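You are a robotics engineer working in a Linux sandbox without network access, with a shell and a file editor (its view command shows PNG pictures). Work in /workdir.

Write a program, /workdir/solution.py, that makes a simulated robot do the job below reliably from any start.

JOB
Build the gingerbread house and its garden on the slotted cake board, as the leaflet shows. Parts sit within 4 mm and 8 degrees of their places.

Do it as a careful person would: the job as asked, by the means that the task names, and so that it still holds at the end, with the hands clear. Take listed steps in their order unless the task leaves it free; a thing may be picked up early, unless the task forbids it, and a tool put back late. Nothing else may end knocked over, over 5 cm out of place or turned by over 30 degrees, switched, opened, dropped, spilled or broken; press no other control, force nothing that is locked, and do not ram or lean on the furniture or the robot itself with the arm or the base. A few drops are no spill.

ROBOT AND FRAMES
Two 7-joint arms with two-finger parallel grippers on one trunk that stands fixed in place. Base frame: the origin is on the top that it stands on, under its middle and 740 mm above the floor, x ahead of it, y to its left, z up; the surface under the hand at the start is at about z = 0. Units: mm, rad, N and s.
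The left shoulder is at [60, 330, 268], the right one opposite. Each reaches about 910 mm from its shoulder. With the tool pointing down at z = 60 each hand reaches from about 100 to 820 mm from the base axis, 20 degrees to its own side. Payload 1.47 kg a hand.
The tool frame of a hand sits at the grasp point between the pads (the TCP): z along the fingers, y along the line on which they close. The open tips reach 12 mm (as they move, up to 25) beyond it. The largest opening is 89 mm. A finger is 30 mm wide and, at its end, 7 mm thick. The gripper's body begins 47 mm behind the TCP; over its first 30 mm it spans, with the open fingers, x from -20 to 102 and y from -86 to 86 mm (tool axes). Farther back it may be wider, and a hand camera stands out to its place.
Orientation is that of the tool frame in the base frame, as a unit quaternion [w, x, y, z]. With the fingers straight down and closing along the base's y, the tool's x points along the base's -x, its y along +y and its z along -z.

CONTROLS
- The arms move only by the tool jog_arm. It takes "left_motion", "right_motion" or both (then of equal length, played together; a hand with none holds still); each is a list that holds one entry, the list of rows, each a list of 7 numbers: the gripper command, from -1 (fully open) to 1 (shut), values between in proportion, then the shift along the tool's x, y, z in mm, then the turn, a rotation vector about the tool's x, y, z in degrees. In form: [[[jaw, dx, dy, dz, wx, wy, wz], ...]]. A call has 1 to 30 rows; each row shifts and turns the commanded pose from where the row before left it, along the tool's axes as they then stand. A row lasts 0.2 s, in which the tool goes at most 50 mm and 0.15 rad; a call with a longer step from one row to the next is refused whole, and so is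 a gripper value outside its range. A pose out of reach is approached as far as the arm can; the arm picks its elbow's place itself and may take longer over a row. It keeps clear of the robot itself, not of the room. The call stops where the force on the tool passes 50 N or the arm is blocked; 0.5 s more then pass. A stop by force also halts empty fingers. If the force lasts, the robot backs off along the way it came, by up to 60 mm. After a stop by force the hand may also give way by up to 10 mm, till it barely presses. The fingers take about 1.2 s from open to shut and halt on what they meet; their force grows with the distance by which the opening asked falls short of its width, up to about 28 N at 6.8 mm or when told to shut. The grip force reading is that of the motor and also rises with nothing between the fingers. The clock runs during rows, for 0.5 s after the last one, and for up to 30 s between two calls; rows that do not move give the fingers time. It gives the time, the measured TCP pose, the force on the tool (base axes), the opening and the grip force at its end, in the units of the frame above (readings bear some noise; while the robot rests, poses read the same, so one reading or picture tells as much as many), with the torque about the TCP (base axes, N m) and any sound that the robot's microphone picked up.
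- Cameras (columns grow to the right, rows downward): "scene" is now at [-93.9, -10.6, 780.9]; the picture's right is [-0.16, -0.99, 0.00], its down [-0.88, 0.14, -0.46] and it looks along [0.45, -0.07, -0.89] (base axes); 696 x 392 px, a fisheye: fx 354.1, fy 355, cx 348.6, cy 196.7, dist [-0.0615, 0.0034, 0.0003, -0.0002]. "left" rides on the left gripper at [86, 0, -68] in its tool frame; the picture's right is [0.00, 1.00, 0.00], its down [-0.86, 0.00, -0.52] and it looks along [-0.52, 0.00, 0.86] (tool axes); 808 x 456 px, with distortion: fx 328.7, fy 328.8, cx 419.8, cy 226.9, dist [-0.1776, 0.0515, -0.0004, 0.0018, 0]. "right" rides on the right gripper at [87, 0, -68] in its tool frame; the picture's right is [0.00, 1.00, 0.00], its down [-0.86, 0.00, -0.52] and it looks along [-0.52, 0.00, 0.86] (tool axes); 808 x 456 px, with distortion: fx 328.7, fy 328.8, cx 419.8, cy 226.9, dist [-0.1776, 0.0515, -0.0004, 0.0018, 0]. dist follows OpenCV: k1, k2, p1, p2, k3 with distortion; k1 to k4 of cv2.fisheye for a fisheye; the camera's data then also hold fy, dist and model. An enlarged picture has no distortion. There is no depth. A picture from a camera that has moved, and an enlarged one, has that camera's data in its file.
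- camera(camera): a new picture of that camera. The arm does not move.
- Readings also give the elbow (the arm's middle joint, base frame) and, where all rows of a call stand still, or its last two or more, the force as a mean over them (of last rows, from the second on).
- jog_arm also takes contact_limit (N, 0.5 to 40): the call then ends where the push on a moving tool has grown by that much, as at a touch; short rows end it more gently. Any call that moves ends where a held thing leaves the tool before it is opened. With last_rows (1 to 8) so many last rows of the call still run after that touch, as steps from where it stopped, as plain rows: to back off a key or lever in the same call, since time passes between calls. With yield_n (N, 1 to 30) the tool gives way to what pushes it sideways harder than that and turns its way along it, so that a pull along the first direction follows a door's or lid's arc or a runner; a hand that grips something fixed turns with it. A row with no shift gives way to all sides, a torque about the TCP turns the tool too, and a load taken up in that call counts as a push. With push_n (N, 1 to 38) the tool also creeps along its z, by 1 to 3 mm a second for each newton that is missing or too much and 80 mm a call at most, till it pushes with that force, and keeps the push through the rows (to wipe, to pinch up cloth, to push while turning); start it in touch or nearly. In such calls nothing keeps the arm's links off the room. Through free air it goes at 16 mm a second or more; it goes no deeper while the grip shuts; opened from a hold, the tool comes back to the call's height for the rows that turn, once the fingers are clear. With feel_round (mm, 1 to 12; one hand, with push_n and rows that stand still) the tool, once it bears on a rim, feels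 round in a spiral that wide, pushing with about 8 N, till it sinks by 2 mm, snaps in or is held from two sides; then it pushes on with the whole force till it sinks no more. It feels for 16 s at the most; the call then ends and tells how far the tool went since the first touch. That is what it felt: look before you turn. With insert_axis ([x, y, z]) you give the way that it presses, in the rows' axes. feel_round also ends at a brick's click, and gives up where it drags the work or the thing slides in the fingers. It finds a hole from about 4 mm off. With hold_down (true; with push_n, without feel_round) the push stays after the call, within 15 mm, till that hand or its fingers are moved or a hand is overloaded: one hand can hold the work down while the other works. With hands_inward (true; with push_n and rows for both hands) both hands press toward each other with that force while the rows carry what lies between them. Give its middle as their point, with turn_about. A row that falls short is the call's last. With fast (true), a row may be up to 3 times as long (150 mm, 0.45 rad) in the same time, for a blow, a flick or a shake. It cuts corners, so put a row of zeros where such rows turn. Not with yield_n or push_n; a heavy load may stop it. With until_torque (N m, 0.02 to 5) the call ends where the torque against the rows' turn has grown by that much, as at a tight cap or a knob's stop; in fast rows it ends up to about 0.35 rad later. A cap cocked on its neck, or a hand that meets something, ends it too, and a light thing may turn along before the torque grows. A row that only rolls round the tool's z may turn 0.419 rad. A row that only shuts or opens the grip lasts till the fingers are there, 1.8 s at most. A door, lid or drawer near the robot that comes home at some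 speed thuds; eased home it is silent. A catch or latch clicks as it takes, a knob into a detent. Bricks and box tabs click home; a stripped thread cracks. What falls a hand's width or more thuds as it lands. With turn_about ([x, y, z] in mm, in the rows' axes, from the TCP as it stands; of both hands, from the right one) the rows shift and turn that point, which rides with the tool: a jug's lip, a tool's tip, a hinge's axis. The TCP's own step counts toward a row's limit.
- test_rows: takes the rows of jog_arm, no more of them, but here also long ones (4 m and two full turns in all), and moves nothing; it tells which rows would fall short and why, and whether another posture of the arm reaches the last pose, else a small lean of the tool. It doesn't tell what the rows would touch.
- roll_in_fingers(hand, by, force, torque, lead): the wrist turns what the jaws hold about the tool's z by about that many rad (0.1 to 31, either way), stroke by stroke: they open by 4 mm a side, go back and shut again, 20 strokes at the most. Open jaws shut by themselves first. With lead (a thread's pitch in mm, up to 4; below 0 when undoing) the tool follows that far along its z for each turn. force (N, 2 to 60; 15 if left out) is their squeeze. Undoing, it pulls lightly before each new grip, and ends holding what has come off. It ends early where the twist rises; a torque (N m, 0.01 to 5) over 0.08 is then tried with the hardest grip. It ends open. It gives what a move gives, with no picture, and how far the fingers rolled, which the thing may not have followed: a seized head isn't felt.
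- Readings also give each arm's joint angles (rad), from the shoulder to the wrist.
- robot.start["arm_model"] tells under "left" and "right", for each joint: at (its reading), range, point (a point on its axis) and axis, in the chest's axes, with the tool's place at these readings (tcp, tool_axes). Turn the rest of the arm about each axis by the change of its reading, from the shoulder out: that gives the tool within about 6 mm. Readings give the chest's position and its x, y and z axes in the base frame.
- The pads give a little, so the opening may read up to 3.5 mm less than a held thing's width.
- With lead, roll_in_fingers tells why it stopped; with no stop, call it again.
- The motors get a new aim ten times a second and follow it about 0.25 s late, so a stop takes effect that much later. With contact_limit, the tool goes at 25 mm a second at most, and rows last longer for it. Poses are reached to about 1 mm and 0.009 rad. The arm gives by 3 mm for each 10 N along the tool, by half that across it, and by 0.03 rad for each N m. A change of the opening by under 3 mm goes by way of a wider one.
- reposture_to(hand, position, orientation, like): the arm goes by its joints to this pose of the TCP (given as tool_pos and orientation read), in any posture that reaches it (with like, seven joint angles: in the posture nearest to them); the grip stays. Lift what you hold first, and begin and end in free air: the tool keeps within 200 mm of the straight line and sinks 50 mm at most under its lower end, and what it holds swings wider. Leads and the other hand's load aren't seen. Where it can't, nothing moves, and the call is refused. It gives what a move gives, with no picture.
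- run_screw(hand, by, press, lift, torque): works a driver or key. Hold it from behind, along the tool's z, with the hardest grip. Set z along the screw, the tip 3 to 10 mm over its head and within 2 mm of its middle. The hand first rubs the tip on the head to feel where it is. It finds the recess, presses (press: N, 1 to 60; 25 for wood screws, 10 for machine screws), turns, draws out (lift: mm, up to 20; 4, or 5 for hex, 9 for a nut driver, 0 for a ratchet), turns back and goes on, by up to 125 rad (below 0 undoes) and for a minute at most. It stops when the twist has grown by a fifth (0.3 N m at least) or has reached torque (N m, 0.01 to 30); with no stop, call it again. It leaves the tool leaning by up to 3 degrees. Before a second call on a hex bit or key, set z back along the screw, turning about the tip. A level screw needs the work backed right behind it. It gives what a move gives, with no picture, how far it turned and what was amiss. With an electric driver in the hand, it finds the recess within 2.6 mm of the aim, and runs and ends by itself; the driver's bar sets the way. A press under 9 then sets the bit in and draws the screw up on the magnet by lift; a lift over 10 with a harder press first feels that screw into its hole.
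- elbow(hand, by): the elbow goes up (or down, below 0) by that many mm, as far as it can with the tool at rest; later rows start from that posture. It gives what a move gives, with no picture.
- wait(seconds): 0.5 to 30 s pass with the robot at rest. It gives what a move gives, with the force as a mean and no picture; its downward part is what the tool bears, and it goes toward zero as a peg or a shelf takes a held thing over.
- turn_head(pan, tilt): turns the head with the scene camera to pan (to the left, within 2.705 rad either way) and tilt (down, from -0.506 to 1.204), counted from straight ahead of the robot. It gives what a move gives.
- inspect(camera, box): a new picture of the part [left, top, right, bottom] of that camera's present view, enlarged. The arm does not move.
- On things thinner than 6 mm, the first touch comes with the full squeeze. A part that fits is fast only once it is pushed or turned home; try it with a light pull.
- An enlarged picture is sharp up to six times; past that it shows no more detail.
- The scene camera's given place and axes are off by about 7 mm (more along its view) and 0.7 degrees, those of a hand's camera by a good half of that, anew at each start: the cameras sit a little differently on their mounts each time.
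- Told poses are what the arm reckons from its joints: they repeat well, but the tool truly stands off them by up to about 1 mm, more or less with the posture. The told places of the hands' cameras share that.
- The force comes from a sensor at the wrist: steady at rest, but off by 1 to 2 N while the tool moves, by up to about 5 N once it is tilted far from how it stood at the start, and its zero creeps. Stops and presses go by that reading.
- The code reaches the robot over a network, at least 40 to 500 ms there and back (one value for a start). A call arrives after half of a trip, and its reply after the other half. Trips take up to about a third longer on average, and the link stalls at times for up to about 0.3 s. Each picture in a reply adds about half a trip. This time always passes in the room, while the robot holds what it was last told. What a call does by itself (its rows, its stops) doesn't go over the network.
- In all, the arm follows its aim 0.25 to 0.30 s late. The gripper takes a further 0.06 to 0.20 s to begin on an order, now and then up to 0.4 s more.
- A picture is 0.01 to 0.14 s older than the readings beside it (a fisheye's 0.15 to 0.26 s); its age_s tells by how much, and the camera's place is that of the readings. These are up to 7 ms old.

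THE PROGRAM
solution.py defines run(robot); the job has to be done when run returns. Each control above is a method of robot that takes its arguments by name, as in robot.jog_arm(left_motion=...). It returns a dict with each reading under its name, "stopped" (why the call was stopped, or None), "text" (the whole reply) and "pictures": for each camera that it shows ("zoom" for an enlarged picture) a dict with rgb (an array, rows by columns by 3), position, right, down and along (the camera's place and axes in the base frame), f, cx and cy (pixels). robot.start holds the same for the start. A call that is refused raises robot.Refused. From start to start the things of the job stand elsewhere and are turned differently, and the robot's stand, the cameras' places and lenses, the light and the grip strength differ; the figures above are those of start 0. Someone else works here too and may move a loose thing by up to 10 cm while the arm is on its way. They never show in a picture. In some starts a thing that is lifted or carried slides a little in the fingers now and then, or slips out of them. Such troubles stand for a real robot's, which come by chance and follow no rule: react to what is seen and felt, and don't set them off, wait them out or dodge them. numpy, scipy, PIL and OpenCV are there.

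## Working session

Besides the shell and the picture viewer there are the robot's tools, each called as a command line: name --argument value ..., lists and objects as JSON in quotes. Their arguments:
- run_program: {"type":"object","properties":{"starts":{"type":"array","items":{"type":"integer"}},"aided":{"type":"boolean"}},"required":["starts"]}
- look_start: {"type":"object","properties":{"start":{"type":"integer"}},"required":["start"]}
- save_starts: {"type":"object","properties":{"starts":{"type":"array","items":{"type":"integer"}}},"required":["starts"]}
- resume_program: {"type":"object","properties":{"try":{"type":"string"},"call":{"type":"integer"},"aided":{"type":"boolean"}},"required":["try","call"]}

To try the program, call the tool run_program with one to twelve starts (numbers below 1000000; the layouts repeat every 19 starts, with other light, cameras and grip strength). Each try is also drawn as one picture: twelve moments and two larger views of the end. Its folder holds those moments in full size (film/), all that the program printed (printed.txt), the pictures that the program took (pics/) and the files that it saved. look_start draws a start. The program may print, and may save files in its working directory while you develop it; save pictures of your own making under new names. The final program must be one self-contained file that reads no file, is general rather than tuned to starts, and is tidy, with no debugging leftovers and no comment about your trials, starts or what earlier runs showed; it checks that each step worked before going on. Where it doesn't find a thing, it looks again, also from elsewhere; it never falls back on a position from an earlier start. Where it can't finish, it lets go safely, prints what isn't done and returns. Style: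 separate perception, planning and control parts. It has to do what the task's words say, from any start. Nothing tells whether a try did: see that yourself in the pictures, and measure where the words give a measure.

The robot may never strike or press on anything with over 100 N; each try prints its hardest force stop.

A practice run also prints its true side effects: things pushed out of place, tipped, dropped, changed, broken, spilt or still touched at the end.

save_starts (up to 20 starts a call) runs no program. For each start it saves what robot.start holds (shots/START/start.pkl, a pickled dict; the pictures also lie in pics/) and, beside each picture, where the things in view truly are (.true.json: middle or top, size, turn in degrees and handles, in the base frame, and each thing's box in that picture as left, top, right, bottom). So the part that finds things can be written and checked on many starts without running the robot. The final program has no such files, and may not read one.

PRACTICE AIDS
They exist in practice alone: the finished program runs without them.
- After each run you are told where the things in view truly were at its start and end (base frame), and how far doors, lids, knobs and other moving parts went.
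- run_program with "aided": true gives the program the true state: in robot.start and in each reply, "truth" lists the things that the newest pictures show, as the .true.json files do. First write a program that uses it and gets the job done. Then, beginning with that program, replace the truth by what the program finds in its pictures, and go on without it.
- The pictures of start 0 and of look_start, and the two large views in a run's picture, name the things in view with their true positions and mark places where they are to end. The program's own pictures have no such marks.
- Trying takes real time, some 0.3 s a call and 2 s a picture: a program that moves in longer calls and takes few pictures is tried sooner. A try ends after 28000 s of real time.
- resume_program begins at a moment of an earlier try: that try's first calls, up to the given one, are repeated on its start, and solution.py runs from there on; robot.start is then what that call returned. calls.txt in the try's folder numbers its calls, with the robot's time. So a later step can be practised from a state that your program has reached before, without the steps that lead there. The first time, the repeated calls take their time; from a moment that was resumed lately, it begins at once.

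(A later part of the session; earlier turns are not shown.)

```bash
cd /workdir && cat src/e_plan.py && cat src/z_dev.py && cat t19.py
```

```text
# ============================================================================
# Planning: the order of work, grips and routes
# ============================================================================

POINTING_DOWN = pose(turn=(0, 180, 0))
HAND_CAMERA, HAND_SIGHT = np.array([86.5, 0, -68]), np.array([-0.5165, 0, 0.8563])
SHOULDER = np.array([60.0, 330.0, 268.0])
UPPER_ARM, FOREARM = 297.7, 351.2
REAR = -120.0

# A step: the kind of part, its seat on the board, the heights over the seat at which it
# starts to meet something, and the hand that is meant to do it.
Step = namedtuple("Step", "kind seat entry side")
# How a kind is held: the height of the fingertips on it, its width there, by how much less the fingers are set.
Hold = namedtuple("Hold", "height width squeeze")
# A way to do a step: grip is the tool's pose on the part, which counts as turned where it waits and at its seat.
Plan = namedtuple("Plan", "side grip opening pick_turn seat_turn cost")


def roof_seat(sign):
    slope = np.radians(PITCH)
    return HOUSE @ pose((0, sign * (NOTCH[0] - 41 * np.cos(slope)), NOTCH[1] + 41 * np.sin(slope)), (-sign * PITCH, 0, 0))


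TREES, TREE_TOP = [SLOTS["right tree"][0], SLOTS["left tree"][0]], flat(0, 0, 12, 90)
STEPS = [Step("window gable", HOUSE @ flat(-46.5, 0, 0, 90), 10.3, "right"),
         Step("door gable", HOUSE @ flat(46.5, 0, 0, 90), 10.3, "right"),
         *[Step("side wall", HOUSE @ flat(0, y), 10.3, "right") for y in (-51.5, 51.5)],
         *[Step(kind, SLOTS[kind][0], 9, "left") for kind in ("heart", "door")],
         *[Step("roof panel", roof_seat(sign), 4, "right") for sign in (1, -1)],
         Step("peppermint stick", HOUSE @ flat(0, 0, 114.5), 3, "left"),
         *[Step("tree foot", seat, 9, "left") for seat in TREES],
         *[Step("tree top", seat @ TREE_TOP, 50, "left") for seat in TREES],
         *[Step("fence", SLOTS[name][0], 9, "left") for name in ("right fence", "left fence")],
         *[Step(kind, RINGS[paint], 5.3, "left") for kind, paint in GUMDROPS.items()]]

# Fingers that are set near 6 mm may squeeze with their full force, which gingerbread does not bear.
HOLDS = {kind: Hold(height, THICKNESS, 0.6) for kind, height in (
    ("window gable", 68), ("door gable", 68), ("side wall", 32), ("heart", 23), ("door", 28), ("tree foot", 34),
    ("tree top", 55), ("fence", 17))}
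HOLDS.update({"roof panel": Hold(8, 20, 2.8), "peppermint stick": Hold(-3, 12, 1.8),
              **{kind: Hold(5, 17.5, 2.0) for kind in GUMDROPS}})
RELEASE_GAP = 9.0
HOVER, DROP = 26.0, 0.5
HEADROOM = 30.0  # under a carried part, which may slide down in the fingers


def part_for(scene, step):
    """The part that is set aside for a step; at first the nearest free one of its kind is chosen."""
    parts = [part for part in scene.parts if part.name == step.kind and (part.step is None or part.step is step)]
    if not parts:
        return None
    part = min(parts, key=lambda part: (part.step is None, apart(part.pose, scene.board.pose @ step.seat)[0]))
    part.step = step
    return part


def seat_of(scene, step):
    """The body that a step's part is set on, and its pose on that."""
    if step.kind != "tree top":
        return scene.board, step.seat
    feet = [part for part in scene.parts if part.name == "tree foot"]
    return min(feet, key=lambda foot: apart(foot.pose, scene.board.pose @ step.seat)[0]), TREE_TOP


def overlap(part):
    """How far the fingers reach down over a part."""
    return part.high[2] - HOLDS[part.name].height


def tool_pose(xyz, yaw, pitch=0.0):
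    """Tool pose with the fingers down; at yaw 180 the hand's camera is on the side away from the robot."""
    return flat(*xyz, yaw) @ POINTING_DOWN @ pose(turn=(0, pitch, 0))


def viewpoint(target, distance, yaw, elevation):
    """Tool pose whose camera looks down at a target."""
    T = tool_pose((0, 0, 0), yaw, elevation - 58.9)
    return moved(T, np.asarray(target) - apply(T, HAND_CAMERA + distance * HAND_SIGHT))


def easy_yaw(T, side):
    """The yaw at which the wrist is in the middle of its range: the camera faces away from the shoulder."""
    return np.degrees(np.arctan2(T[1, 3] - SIGNS[side] * SHOULDER[1], T[0, 3] - SHOULDER[0])) + 180 * SIGNS[side]


def lean_and_yaw(T, side):
    """A tool pose's lean (rotation vector) and its yaw within the wrist's range."""
    axis = np.cross([0, 0, -1], T[:3, 2])
    lean = unit(axis) * np.degrees(np.arctan2(np.linalg.norm(axis), -T[2, 2]))
    middle = easy_yaw(T, side)
    return lean, middle + wrap(yaw_of(pose(turn=-lean) @ T @ POINTING_DOWN) - middle)


def tool_path(start, goal, side, step=45.0, swing=8.0):
    """Poses along a straight line, in steps of at most so many mm and degrees."""
    a, b = (np.hstack([T[:3, 3], *lean_and_yaw(T, side)]) for T in (start, goal))
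    count = int(np.ceil(max(np.linalg.norm((b - a)[:3]) / step, np.linalg.norm((b - a)[3:]) / swing, 1)))
    return [pose(at[:3], at[3:6]) @ flat(yaw=at[6]) @ POINTING_DOWN for at in np.linspace(a, b, count + 1)[1:]]


def wrist_of(T, side):
    """The way from the shoulder to the wrist for a tool pose."""
    way = apply(T, (0, 0, -247)) - SHOULDER * (1, SIGNS[side], 1)
    return way - 76 * unit(way - (way @ T[:3, 2]) * T[:3, 2])


def stretch(T, side):
    return np.linalg.norm(wrist_of(T, side))


def arm_line(T, side):
    """Points along the upper arm and the forearm for a tool pose, with the elbow up."""
    wrist = wrist_of(T, side)
    reach, ahead = np.linalg.norm(wrist), unit(wrist)
    up = unit((0, 0, 1) - ahead[2] * ahead)
    bend = np.arccos(np.clip((UPPER_ARM ** 2 + reach ** 2 - FOREARM ** 2) / (2 * UPPER_ARM * reach), -1, 1))
    arm_end, elbow = (UPPER_ARM * (np.cos(angle) * ahead + np.sin(angle) * up) for angle in (bend + 0.178, bend))
    return np.vstack([np.linspace(0, arm_end, 10), np.linspace(elbow, wrist, 10)]) + SHOULDER * (1, SIGNS[side], 1)


def overhang(T, side):
    """How far the elbow swings out behind the robot, where the cameras do not look."""
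    return max(REAR - arm_line(T, side)[:, 0].min(), 0)


def leaflet_room(T, side, leaflet):
    """The gap between the arm and the leaflet's upper edge."""
    if leaflet is None:
        return np.inf
    local = apply(inverse(leaflet.pose), arm_line(T, side))
    return np.linalg.norm(local - np.clip(local, (-35, -212, 0), (-35, 212, leaflet.high[2])), axis=1).min() - 58


@functools.lru_cache(maxsize=None)
def hand_boxes(opening):
    """The hand's half on the side of the tool's +y, as the low and high corners of boxes."""
    tip, pad = fingertip_reach(opening), opening / 2
    finger = [[(-15, pad, -47), (15, pad + 7, tip)], [(-9, pad, -47), (9, pad + 13.5, tip - 11)],
              [(-15.5, pad, -47), (15.5, pad + 17, -11)]]
    links = [[(-half, 0, -70), (half, pad + y, z)] for half, y, z in ((9, 23, -17), (13, 30, -24), (13, 39, -30), (8, 50, -37))]
    body = [[(-23, 0, -77), (28, 54, -46)], [(-31, 0, -110), (33, 54, -70)], [(-39, 0, -200), (39, 56, -105)]]
    back, camera = [(-56, 0, -124), (-30, 17, -81)], [(30, 0, -128), (108, 14, -65)]
    return np.array(finger + links + body + [back, camera])


def clearance(T, opening, points, heights=(0,)):
    """The least distance from some points to the hand, as that is raised to some heights."""
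    local = apply(inverse(T), np.vstack([points - (0, 0, z) for z in heights]))
    local[:, 1] = np.abs(local[:, 1])
    low, high = hand_boxes(opening).transpose(1, 2, 0)[..., None]
    gaps = [np.maximum(np.maximum(a - x, x - b), 0) for a, b, x in zip(low, high, local.T)]
    return np.sqrt(sum(gap * gap for gap in gaps).min(initial=1e4))


def obstacles_near(scene, place, but):
    """The topmost points around a place: of the board, whose rims may come 3 mm nearer, and of the rest."""
    def topmost(points):
        points = points[np.argsort(-points[:, 2])]
        points = points[np.unique(points[:, :2] // 2.5, axis=0, return_index=True)[1]]
        reach = np.clip(45 + 1.5 * (points[:, 2] - place[2]), 45, 150)
        return points[np.linalg.norm(points[:, :2] - place[:2], axis=1) < reach]

    return [topmost(scene.board.points() - (0, 0, 3)),
            topmost(np.vstack([body.points() for body in scene.bodies(but) if body is not scene.board]))]


def turns_of(kind):
    """The turns about its own z that leave a part the same."""
    return [flat(yaw=yaw) for yaw in range(0, 360, 15 if kind in GUMDROPS else 180)]


def grips_of(kind):
    """Tool poses on a part, each with a cost."""
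    hold = HOLDS[kind]
    leans, shifts, spins, rise = range(-30, 31, 5), (0, -4, 4), (0,), 0
    per_degree = 0.6 if kind == "roof panel" else 0.2  # leaning fingers cover less of the knob
    if kind == "fence":
        shifts, rise = (0, -7, 7), 10
    elif kind in GUMDROPS:
        shifts, rise = (0, -4, 4, -7, 7), 9
    elif kind == "roof panel":
        leans, shifts, spins, rise = range(-20, 21, 5), (0,), (0, 45, -45), 13
    elif kind == "peppermint stick":
        leans, shifts = (0,), (0, -12, 12, -24, 24)
    for lean, shift, spin in itertools.product(leans, shifts, spins):
        tips = tool_pose((shift, 0, hold.height + rise * abs(np.sin(np.radians(lean)))), spin, lean)
        yield tips @ flat(z=-fingertip_reach(hold.width)), abs(lean) * per_degree + abs(shift) / 2 + abs(spin) / 45


def posture_cost(T, side):
    """How awkward a tool pose is for an arm; infinite where it is out of range."""
    reach, twist = stretch(raised(T, 50), side), abs(lean_and_yaw(T, side)[1] - easy_yaw(T, side))
    if reach > UPPER_ARM + FOREARM - 10 or twist > 140:
        return np.inf
    return max(reach - 595, 0) ** 2 / 150 + max(220 - reach, 0) / 4 + (twist / 100) ** 2


def best_turn(scene, at, kind, grip, side, opening, obstacles, limit):
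    """The best of a part's turns for a hand that comes straight down on it, with its cost."""
    best = np.inf, None
    options = [(posture_cost(at @ turn @ grip, side), turn) for turn in turns_of(kind)]
    for cost, turn in sorted(options, key=lambda option: option[0]):
        T = at @ turn @ grip
        for (points, weight), (width, heights) in itertools.product(
                zip(obstacles, (0.6, 1.8)), ((HOLDS[kind].width, (1.5,)), (opening, (0, 12, 30)))):
            if cost < min(best[0], limit):
                room = clearance(T, width, points, heights)
                cost += weight * (max(8 / (room + 0.1) - 0.8, 0) + max(6 - room, 0))
        if cost < min(best[0], limit):
            cost += max(25 - leaflet_room(T, side, scene.leaflet), 0) ** 2 / 15
            best = min(best, (cost, turn), key=lambda option: option[0])
    return best


def plan_step(scene, part, step, seat):
    """The cheapest way to take a part to its seat, or None."""
    kind, width = step.kind, HOLDS[step.kind].width
    at_pick, at_seat = (obstacles_near(scene, T[:3, 3], part) for T in (part.pose, seat))
    options = [(cost + 25 * (side != step.side), side, grip) for grip, cost in grips_of(kind) for side in SIGNS]
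    best = Plan(None, None, None, None, None, np.inf)
    for cost, side, grip in sorted(options, key=lambda option: option[0]):
        if cost >= best.cost:
            break
        seat_cost, seat_turn = best_turn(scene, seat, kind, grip, side, width + RELEASE_GAP, at_seat, best.cost - cost)
        for opening, so_far in ((width + 18, cost + seat_cost), (width + 10, cost + seat_cost + 2)):
            if so_far < best.cost:
                pick_cost, turn = best_turn(scene, part.pose, kind, grip, side, opening, at_pick, best.cost - so_far)
                if so_far + pick_cost < best.cost:
                    best = Plan(side, grip, opening, turn, seat_turn, so_far + pick_cost)
    return best if best.side else None


def way_in(step, seat):
    """A part's poses from its hover down to its seat, closer together where it meets something."""
    def down(T, high, low, entries):
        heights = [high]
        while heights[-1] > low:
            gap = min(abs(heights[-1] - entry) for entry in entries)
            heights.append(max(heights[-1] - np.clip(gap / 2 - 0.5, 1, 5), low))
        return [raised(T, z) for z in heights]

    if step.kind == "side wall":  # askew, it passes between the gables with room to spare
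        return (down(seat @ flat(yaw=22), 60 + HOVER, 18, (0,)) + [seat @ flat(z=18, yaw=yaw) for yaw in range(18, 0, -3)]
                + down(seat, 18, DROP, (step.entry,)))
    if step.kind in GUMDROPS:  # the fingers stay over the ring
        return down(seat, step.entry + HOVER / 2, 1.8, (step.entry,))
    return down(seat, step.entry + HOVER, DROP, (step.entry, 25) if step.kind == "tree top" else (step.entry,))


def hop(start, goal, side, outline, things):
    """Waypoints up, over and down that keep some points of the tool clear of the things below."""
    things_by_place = cKDTree(things[:, :2])
    path, levels = [start] + tool_path(start, goal, side, 15, 7), []
    for T in path:
        swept = apply(T, outline)
        pairs = cKDTree(swept[:, :2]).sparse_distance_matrix(things_by_place, 22, output_type="ndarray")
        depth = (things[pairs["j"], 2] - swept[pairs["i"], 2]).max(initial=-swept[:, 2].min())
        levels.append(T[2, 3] + max(depth + HEADROOM, 0))
    # The way is a string pulled taut over these levels.
    waypoints, k = [raised(start, levels[0] - start[2, 3])], 0
    while k < len(path) - 1:
        k = max(range(k + 1, len(path)), key=lambda j: (levels[j] - levels[k] + 1e-6 * (j - k) ** 2) / (j - k))
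        waypoints.append(raised(path[k], levels[k] - path[k][2, 3]))
    return waypoints + [goal]


def route(scene, start, goal, side, opening, load=None):
    """Waypoints for the hand and its load. Close to the arm's foot they lead outward before they rise."""
    corners = np.array([corner for box in hand_boxes(opening)
                        for corner in itertools.product(*np.linspace(*box, 3).T[:2], box[1:, 2])])
    outline = np.vstack([corners, corners * (1, -1, 1)])
    if load is not None:
        outline = np.vstack([outline, apply(inverse(start), load.points()[::5])])
    things = np.vstack([body.points()[::3] for body in scene.bodies(load)])
    near = min(start, goal, key=lambda T: stretch(T, side))
    options = []
    for detour in [[]] + [[moved(near, apply(flat(yaw=SIGNS[side] * yaw), (160, 0, 0)))] for yaw in (0, 25, 50, 75)]:
        stops = [start, *detour, goal]
        waypoints = [T for a, b in zip(stops, stops[1:]) for T in hop(a, b, side, outline, things)]
        options.append((max(overhang(T, side) for T in waypoints), waypoints))
        if options[-1][0] == 0:
            break
    return min(options, key=lambda option: option[0])[1]


# ---- development only ----
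import pickle, time as _time, traceback, os, glob, json
np.set_printoptions(precision=2, suppress=True, linewidth=250)
LOG = []
TAPE = None
REPLAY = None


def note(*a, loud=False):
    s = " ".join(f"{x:.2f}" if isinstance(x, (float, np.floating)) else str(x) for x in a)
    LOG.append(s)
    if loud or REPLAY is True: print(s)


def STEPS_DONE(b): return sum(p.step is not None for p in b.scene.parts)


def slim(v):
    return dict(number=v.number, camera=v.camera, pose=v.pose.copy(), call=v.call)


SNAPS = []


def checkpoint(b, tag, views):
    sc = b.scene
    SNAPS.append(dict(tag=tag, line=len(LOG), calls=len(TAPE.tape), board=sc.board.pose.copy(), leaflet=sc.leaflet.pose.copy(), trays={k: t.pose.copy() for k, t in sc.trays.items()},
                      parts=[(p.name, p.pose.copy()) for p in sc.parts], views=[slim(v) for v in views], casts=dict(b.eyes.casts)))


def report(b, tag, part, before, views):
    t = ""
    same = [x for x in TAPE.truth.values() for x in x if x["name"].endswith(part.name)]
    if same:
        x = min(same, key=lambda x: np.linalg.norm(np.array(x["centre"]) - part.middle))
        t = f"truth-est {np.round(np.array(x['centre']) - part.middle, 1)} yaw {wrap(x['yaw'] - yaw_of(part.pose), 90):.1f} tilt {x['tilt']}"
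    note(f"{tag}#{len(SNAPS)}", twist_of(inverse(before) @ part.pose), "agree", [(round(float(agreement([e])), 2), e.expected) for e in b.scene.last], t)
    checkpoint(b, tag + " " + part.name, views)


class Tape:
    def __init__(s, robot, old=None, upto=0):
        s.robot, s.tape, s.shots, s.truth, s.old, s.upto = robot, [], 0, {}, old, upto
        if old:
            s.oldtape = pickle.load(open(old + "/tape.pkl", "rb"))["tape"]
            s.files = [f for f in sorted(glob.glob(old + "/pics/*.png"), key=lambda f: int(os.path.basename(f).split("_")[0])) if "/000_" not in f]
            s.start = s.load(s.oldtape[0][2], lambda c: old + f"/pics/000_{c}.png")
            s.Refused = getattr(robot, "Refused", ValueError)
        else:
            s.start, s.Refused = robot.start, robot.Refused
        s.keep("start", {}, s.start)

    def load(s, r, file):
        return dict(r, pictures={c: dict(p, rgb=cv2.imread(file(c))[:, :, ::-1].copy()) for c, p in r.get("pictures", {}).items()})

    def keep(s, name, kw, r):
        s.tape.append((name, kw, dict({k: v for k, v in r.items() if k != "pictures"}, pictures={c: {k: v for k, v in p.items() if k != "rgb"} for c, p in r.get("pictures", {}).items()})))
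        if r.get("pictures") and r.get("truth") is not None:
            s.truth = {k: v for k, v in s.truth.items() if k > len(s.tape) - 3}
            s.truth[len(s.tape)] = r["truth"]
        for l in r.get("text", "").split("\n"):
            if "heard" in l: note("HEARD", l, "call", len(s.tape) - 1)

    def __getattr__(s, name):
        def call(**kw):
            if s.old and len(s.tape) <= s.upto:
                if len(s.tape) >= len(s.oldtape): raise SystemExit("tape ended")
                n, _, r = s.oldtape[len(s.tape)]
                if n != name: raise SystemExit(f"tape differs at {len(s.tape)}: {n} vs {name}")
                r = s.load(r, lambda c: s.files[s.shots])
            else:
                r = getattr(s.robot, name)(**kw)
            s.shots += len(r.get("pictures", {}))
            s.keep(name, kw, r)
            return r
        return call


_run = run


def run(robot, old=None, upto=0):
    global TAPE
    TAPE = Tape(robot, old or RESUME[0], upto or RESUME[1])
    t = _time.process_time()
    try:
        _run(TAPE)
    except Exception:
        note(traceback.format_exc()[-900:], loud=True)
    finally:
        note("cpu", _time.process_time() - t, "calls", len(TAPE.tape), "shots", TAPE.shots)
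        if robot is not None:
            open("log.txt", "w").write("\n".join(LOG) + "\n")
            pickle.dump(dict(tape=TAPE.tape, snaps=SNAPS), open("tape.pkl", "wb"))


RESUME = (None, 0)
import pickle,glob,sys,numpy as np
for run in sorted(glob.glob('runs/'+sys.argv[1]+'*')):
    d=pickle.load(open(run+'/tape.pkl','rb'));T=d['tape'];seen=set()
    for s in d['snaps']:
        if s['tag'].startswith('pre') and 'gum' in s['tag'] and s['tag'] not in seen:
            side=s['views'][0]['camera']
            for k in range(s['calls'],min(s['calls']+5,len(T)-2)):
                m=T[k][1].get(side+'_motion')
                if T[k][0]=='camera': break
                if m and m[0][0][0]>0.6 and T[k+1][0]=='wait':
                    seen.add(s['tag']);t0=[T[j][2]['time'] for j in range(k-3,k) if T[j][2].get('time')][-1]
                    print(run[-3:],s['tag'][4:7],k,'dt %.1f'%(T[k][2]['time']-t0),*[(T[j][2][side+'_width'],T[j][2][side+'_grip_force'],T[j][2][side+'_contact_force'][2]) for j in (k,k+1,k+2)],'z',T[k][2][side+'_tool_pos'][2], [l for l in T[k][2]['text'].split('\n') if 'heard' in l]);break
```

```bash
cd /workdir && python3 t19.py 033; cat x1.py | head -60; ls
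```

```text
210 red 393 dt 2.2 (17.2, 4.5, -0.4) (16.8, 4.1, -0.4) (16.8, 3.8, -0.3) z 30.5 []
210 gre 416 dt 2.1 (17.2, 3.3, -0.4) (17.2, 3.4, -0.2) (17.2, 2.9, -0.4) z 30.7 []
210 yel 438 dt 3.1 (20.5, 0.0, -0.4) (15.6, 0.4, -0.4) (23.7, 0.1, -0.4) z 30.9 []
212 red 463 dt 1.4 (16.8, 5.6, 0.2) (16.8, 5.8, 0.1) (16.8, 5.8, 0.0) z 29.4 []
212 gre 486 dt 1.4 (16.8, 3.4, 0.4) (16.8, 3.2, 0.3) (16.8, 3.4, 0.1) z 30.8 []
212 yel 541 dt 1.8 (16.5, 14.6, 0.3) (16.8, 3.4, 0.4) (16.8, 3.6, 0.2) z 34.4 []
212 pur 563 dt 1.4 (16.8, 10.8, 0.6) (16.8, 5.8, 0.7) (16.8, 5.6, 0.2) z 29.6 []
214 red 408 dt 1.7 (16.8, 5.2, 0.1) (16.8, 4.4, 0.3) (16.8, 4.9, 0.4) z 29.7 []
214 gre 430 dt 2.1 (16.8, 2.4, 0.4) (16.8, 1.7, 0.4) (16.8, 1.9, 0.3) z 34.7 []
214 yel 452 dt 2.0 (16.8, 2.7, 0.4) (16.8, 3.0, 0.4) (16.8, 2.6, 0.1) z 30.1 []
214 pur 474 dt 3.7 (17.2, 2.4, 1.8) (17.2, 2.1, 2.9) (17.2, 3.0, 0.0) z 30.7 []
216 red 395 dt 2.5 (17.1, 3.3, 0.2) (17.1, 3.0, 0.3) (17.1, 2.9, 0.2) z 29.7 []
216 gre 420 dt 2.2 (17.1, 2.7, 0.4) (17.1, 3.7, 0.5) (17.1, 3.6, -0.1) z 29.7 []
216 yel 442 dt 2.5 (15.7, 0.1, 0.0) (15.7, 0.0, 0.0) (23.5, 0.1, 0.3) z 35.8 []
217 red 401 dt 1.4 (16.7, 2.8, 0.2) (16.7, 2.4, 0.1) (16.7, 2.8, -0.1) z 29.2 []
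217 gre 426 dt 1.2 (17.1, 2.2, 0.2) (17.1, 2.9, 0.2) (17.1, 2.1, 0.1) z 30.4 []
217 yel 448 dt 1.4 (16.7, 2.7, 0.3) (16.7, 2.3, 0.4) (16.7, 2.9, 0.2) z 30.7 []
217 pur 470 dt 1.6 (16.7, 2.8, 0.4) (16.7, 3.2, 0.2) (16.7, 3.1, 0.2) z 31.6 []
219 red 454 dt 2.0 (16.7, 3.8, 0.1) (16.7, 4.1, 0.2) (16.7, 3.9, -0.2) z 30.2 []
219 gre 476 dt 1.6 (16.4, 2.0, 0.3) (16.4, 2.2, 0.2) (16.4, 2.0, 0.1) z 32.2 []
219 yel 500 dt 1.3 (16.7, 3.2, 0.1) (16.7, 3.9, 0.0) (16.7, 3.7, -0.3) z 31.9 []
219 pur 524 dt 1.3 (16.7, 2.9, 0.1) (16.7, 2.8, 0.2) (16.7, 3.1, -0.1) z 31.0 []
222 red 412 dt 1.8 (16.6, 6.1, 0.1) (16.6, 3.8, -0.3) (16.6, 3.6, -0.3) z 34.7 []
222 gre 435 dt 1.9 (17.0, 4.4, -0.2) (17.0, 3.9, -0.2) (17.0, 4.0, -0.3) z 31.1 []
222 yel 458 dt 2.3 (15.9, 1.1, 0.1) (15.9, 0.9, -0.1) (24.1, 0.1, 0.0) z 31.0 []
222 pur 486 dt 2.7 (16.6, 3.3, 0.7) (16.6, 3.3, 0.5) (16.6, 3.1, 0.0) z 30.8 []
223 red 426 dt 1.5 (17.2, 3.2, -0.3) (17.2, 3.7, -0.3) (17.2, 2.9, -0.5) z 33.5 []
223 gre 448 dt 1.5 (16.8, 2.8, -0.3) (16.8, 2.5, -0.4) (16.8, 2.9, -0.5) z 29.5 []
223 yel 473 dt 1.2 (16.8, 2.9, 0.0) (16.8, 2.8, 0.1) (16.8, 2.8, -0.3) z 30.5 []
223 pur 495 dt 1.5 (17.2, 2.5, -0.2) (17.2, 2.9, -0.2) (17.2, 2.8, -0.3) z 30.9 []
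224 red 408 dt 1.3 (16.8, 2.7, 0.3) (16.8, 3.1, 0.2) (16.8, 2.2, -0.2) z 30.4 []
224 gre 431 dt 1.8 (16.8, 2.1, 0.0) (16.8, 4.0, -0.1) (16.8, 4.2, -0.1) z 29.8 []
224 yel 455 dt 1.3 (16.8, 3.0, 0.1) (16.8, 3.9, 0.3) (16.8, 3.1, -0.4) z 30.7 []
224 pur 477 dt 1.6 (16.8, 3.0, 0.0) (16.8, 3.1, -0.1) (16.8, 2.8, -0.4) z 29.8 []
225 red 391 dt 1.7 (16.3, 10.0, -0.7) (29.6, 0.9, -0.9) (23.7, 0.2, -0.8) z 30.1 []
225 gre 450 dt 2.0 (16.8, 3.7, 0.1) (16.8, 3.3, 0.1) (16.8, 3.2, -0.2) z 30.7 []
225 yel 472 dt 2.8 (16.8, 3.6, -0.1) (16.8, 3.5, 0.0) (16.8, 4.0, -0.1) z 29.5 []
225 pur 494 dt 1.8 (17.3, 2.6, 0.5) (17.3, 3.1, 0.6) (17.3, 3.6, -0.3) z 33.8 []

def run(robot):
    rd = dict(robot.start)
    arm = Arm(robot, 'left', rd)
    arm.asked = 25
    base = arm.aim.copy()
    rng = np.random.default_rng(1)
    out = open('cyc.txt', 'w')
    for k in range(400):
        off = rng.choice([0, 1, -1, 1.8, -1.8]); w = rng.choice([13, 25]); asked = rng.choice([6.2, 6.4, 6.6])
        arm.asked = w
        arm.follow([arm.aim, base @ flat(y=off)])
        arm.open_to(asked)
        print('cyc', off, w, asked, arm.opening, arm.squeeze, *arm.force, (inverse(base) @ arm.tool)[1, 3], file=out)
    arm.open_to(25)
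    out.close()
build.py
colours.pkl
dev.py
e1.py
e2.py
e3.py
ed.py
exp1.py
exp2.py
exp3.py
explib.py
geo1.py
geo10.py
geo11.py
geo2.py
geo3.py
geo4.py
geo5.py
geo6.py
geo7.py
geo8.py
geo9.py
grips.pkl
o0.txt
o1.txt
pics
runs
shots
solution.py
src
src_v19
src_v26
st.py
st2.py
st3.py
start0
t1.py
t10.py
t11.py
t12.py
t13.py
t14.py
t15.py
t16.py
t17.py
t18.py
t19.py
t2.py
t3.py
t4.py
t5.py
t6.py
t7.py
t8.py
t9.py
tools.py
v
x1.py
```

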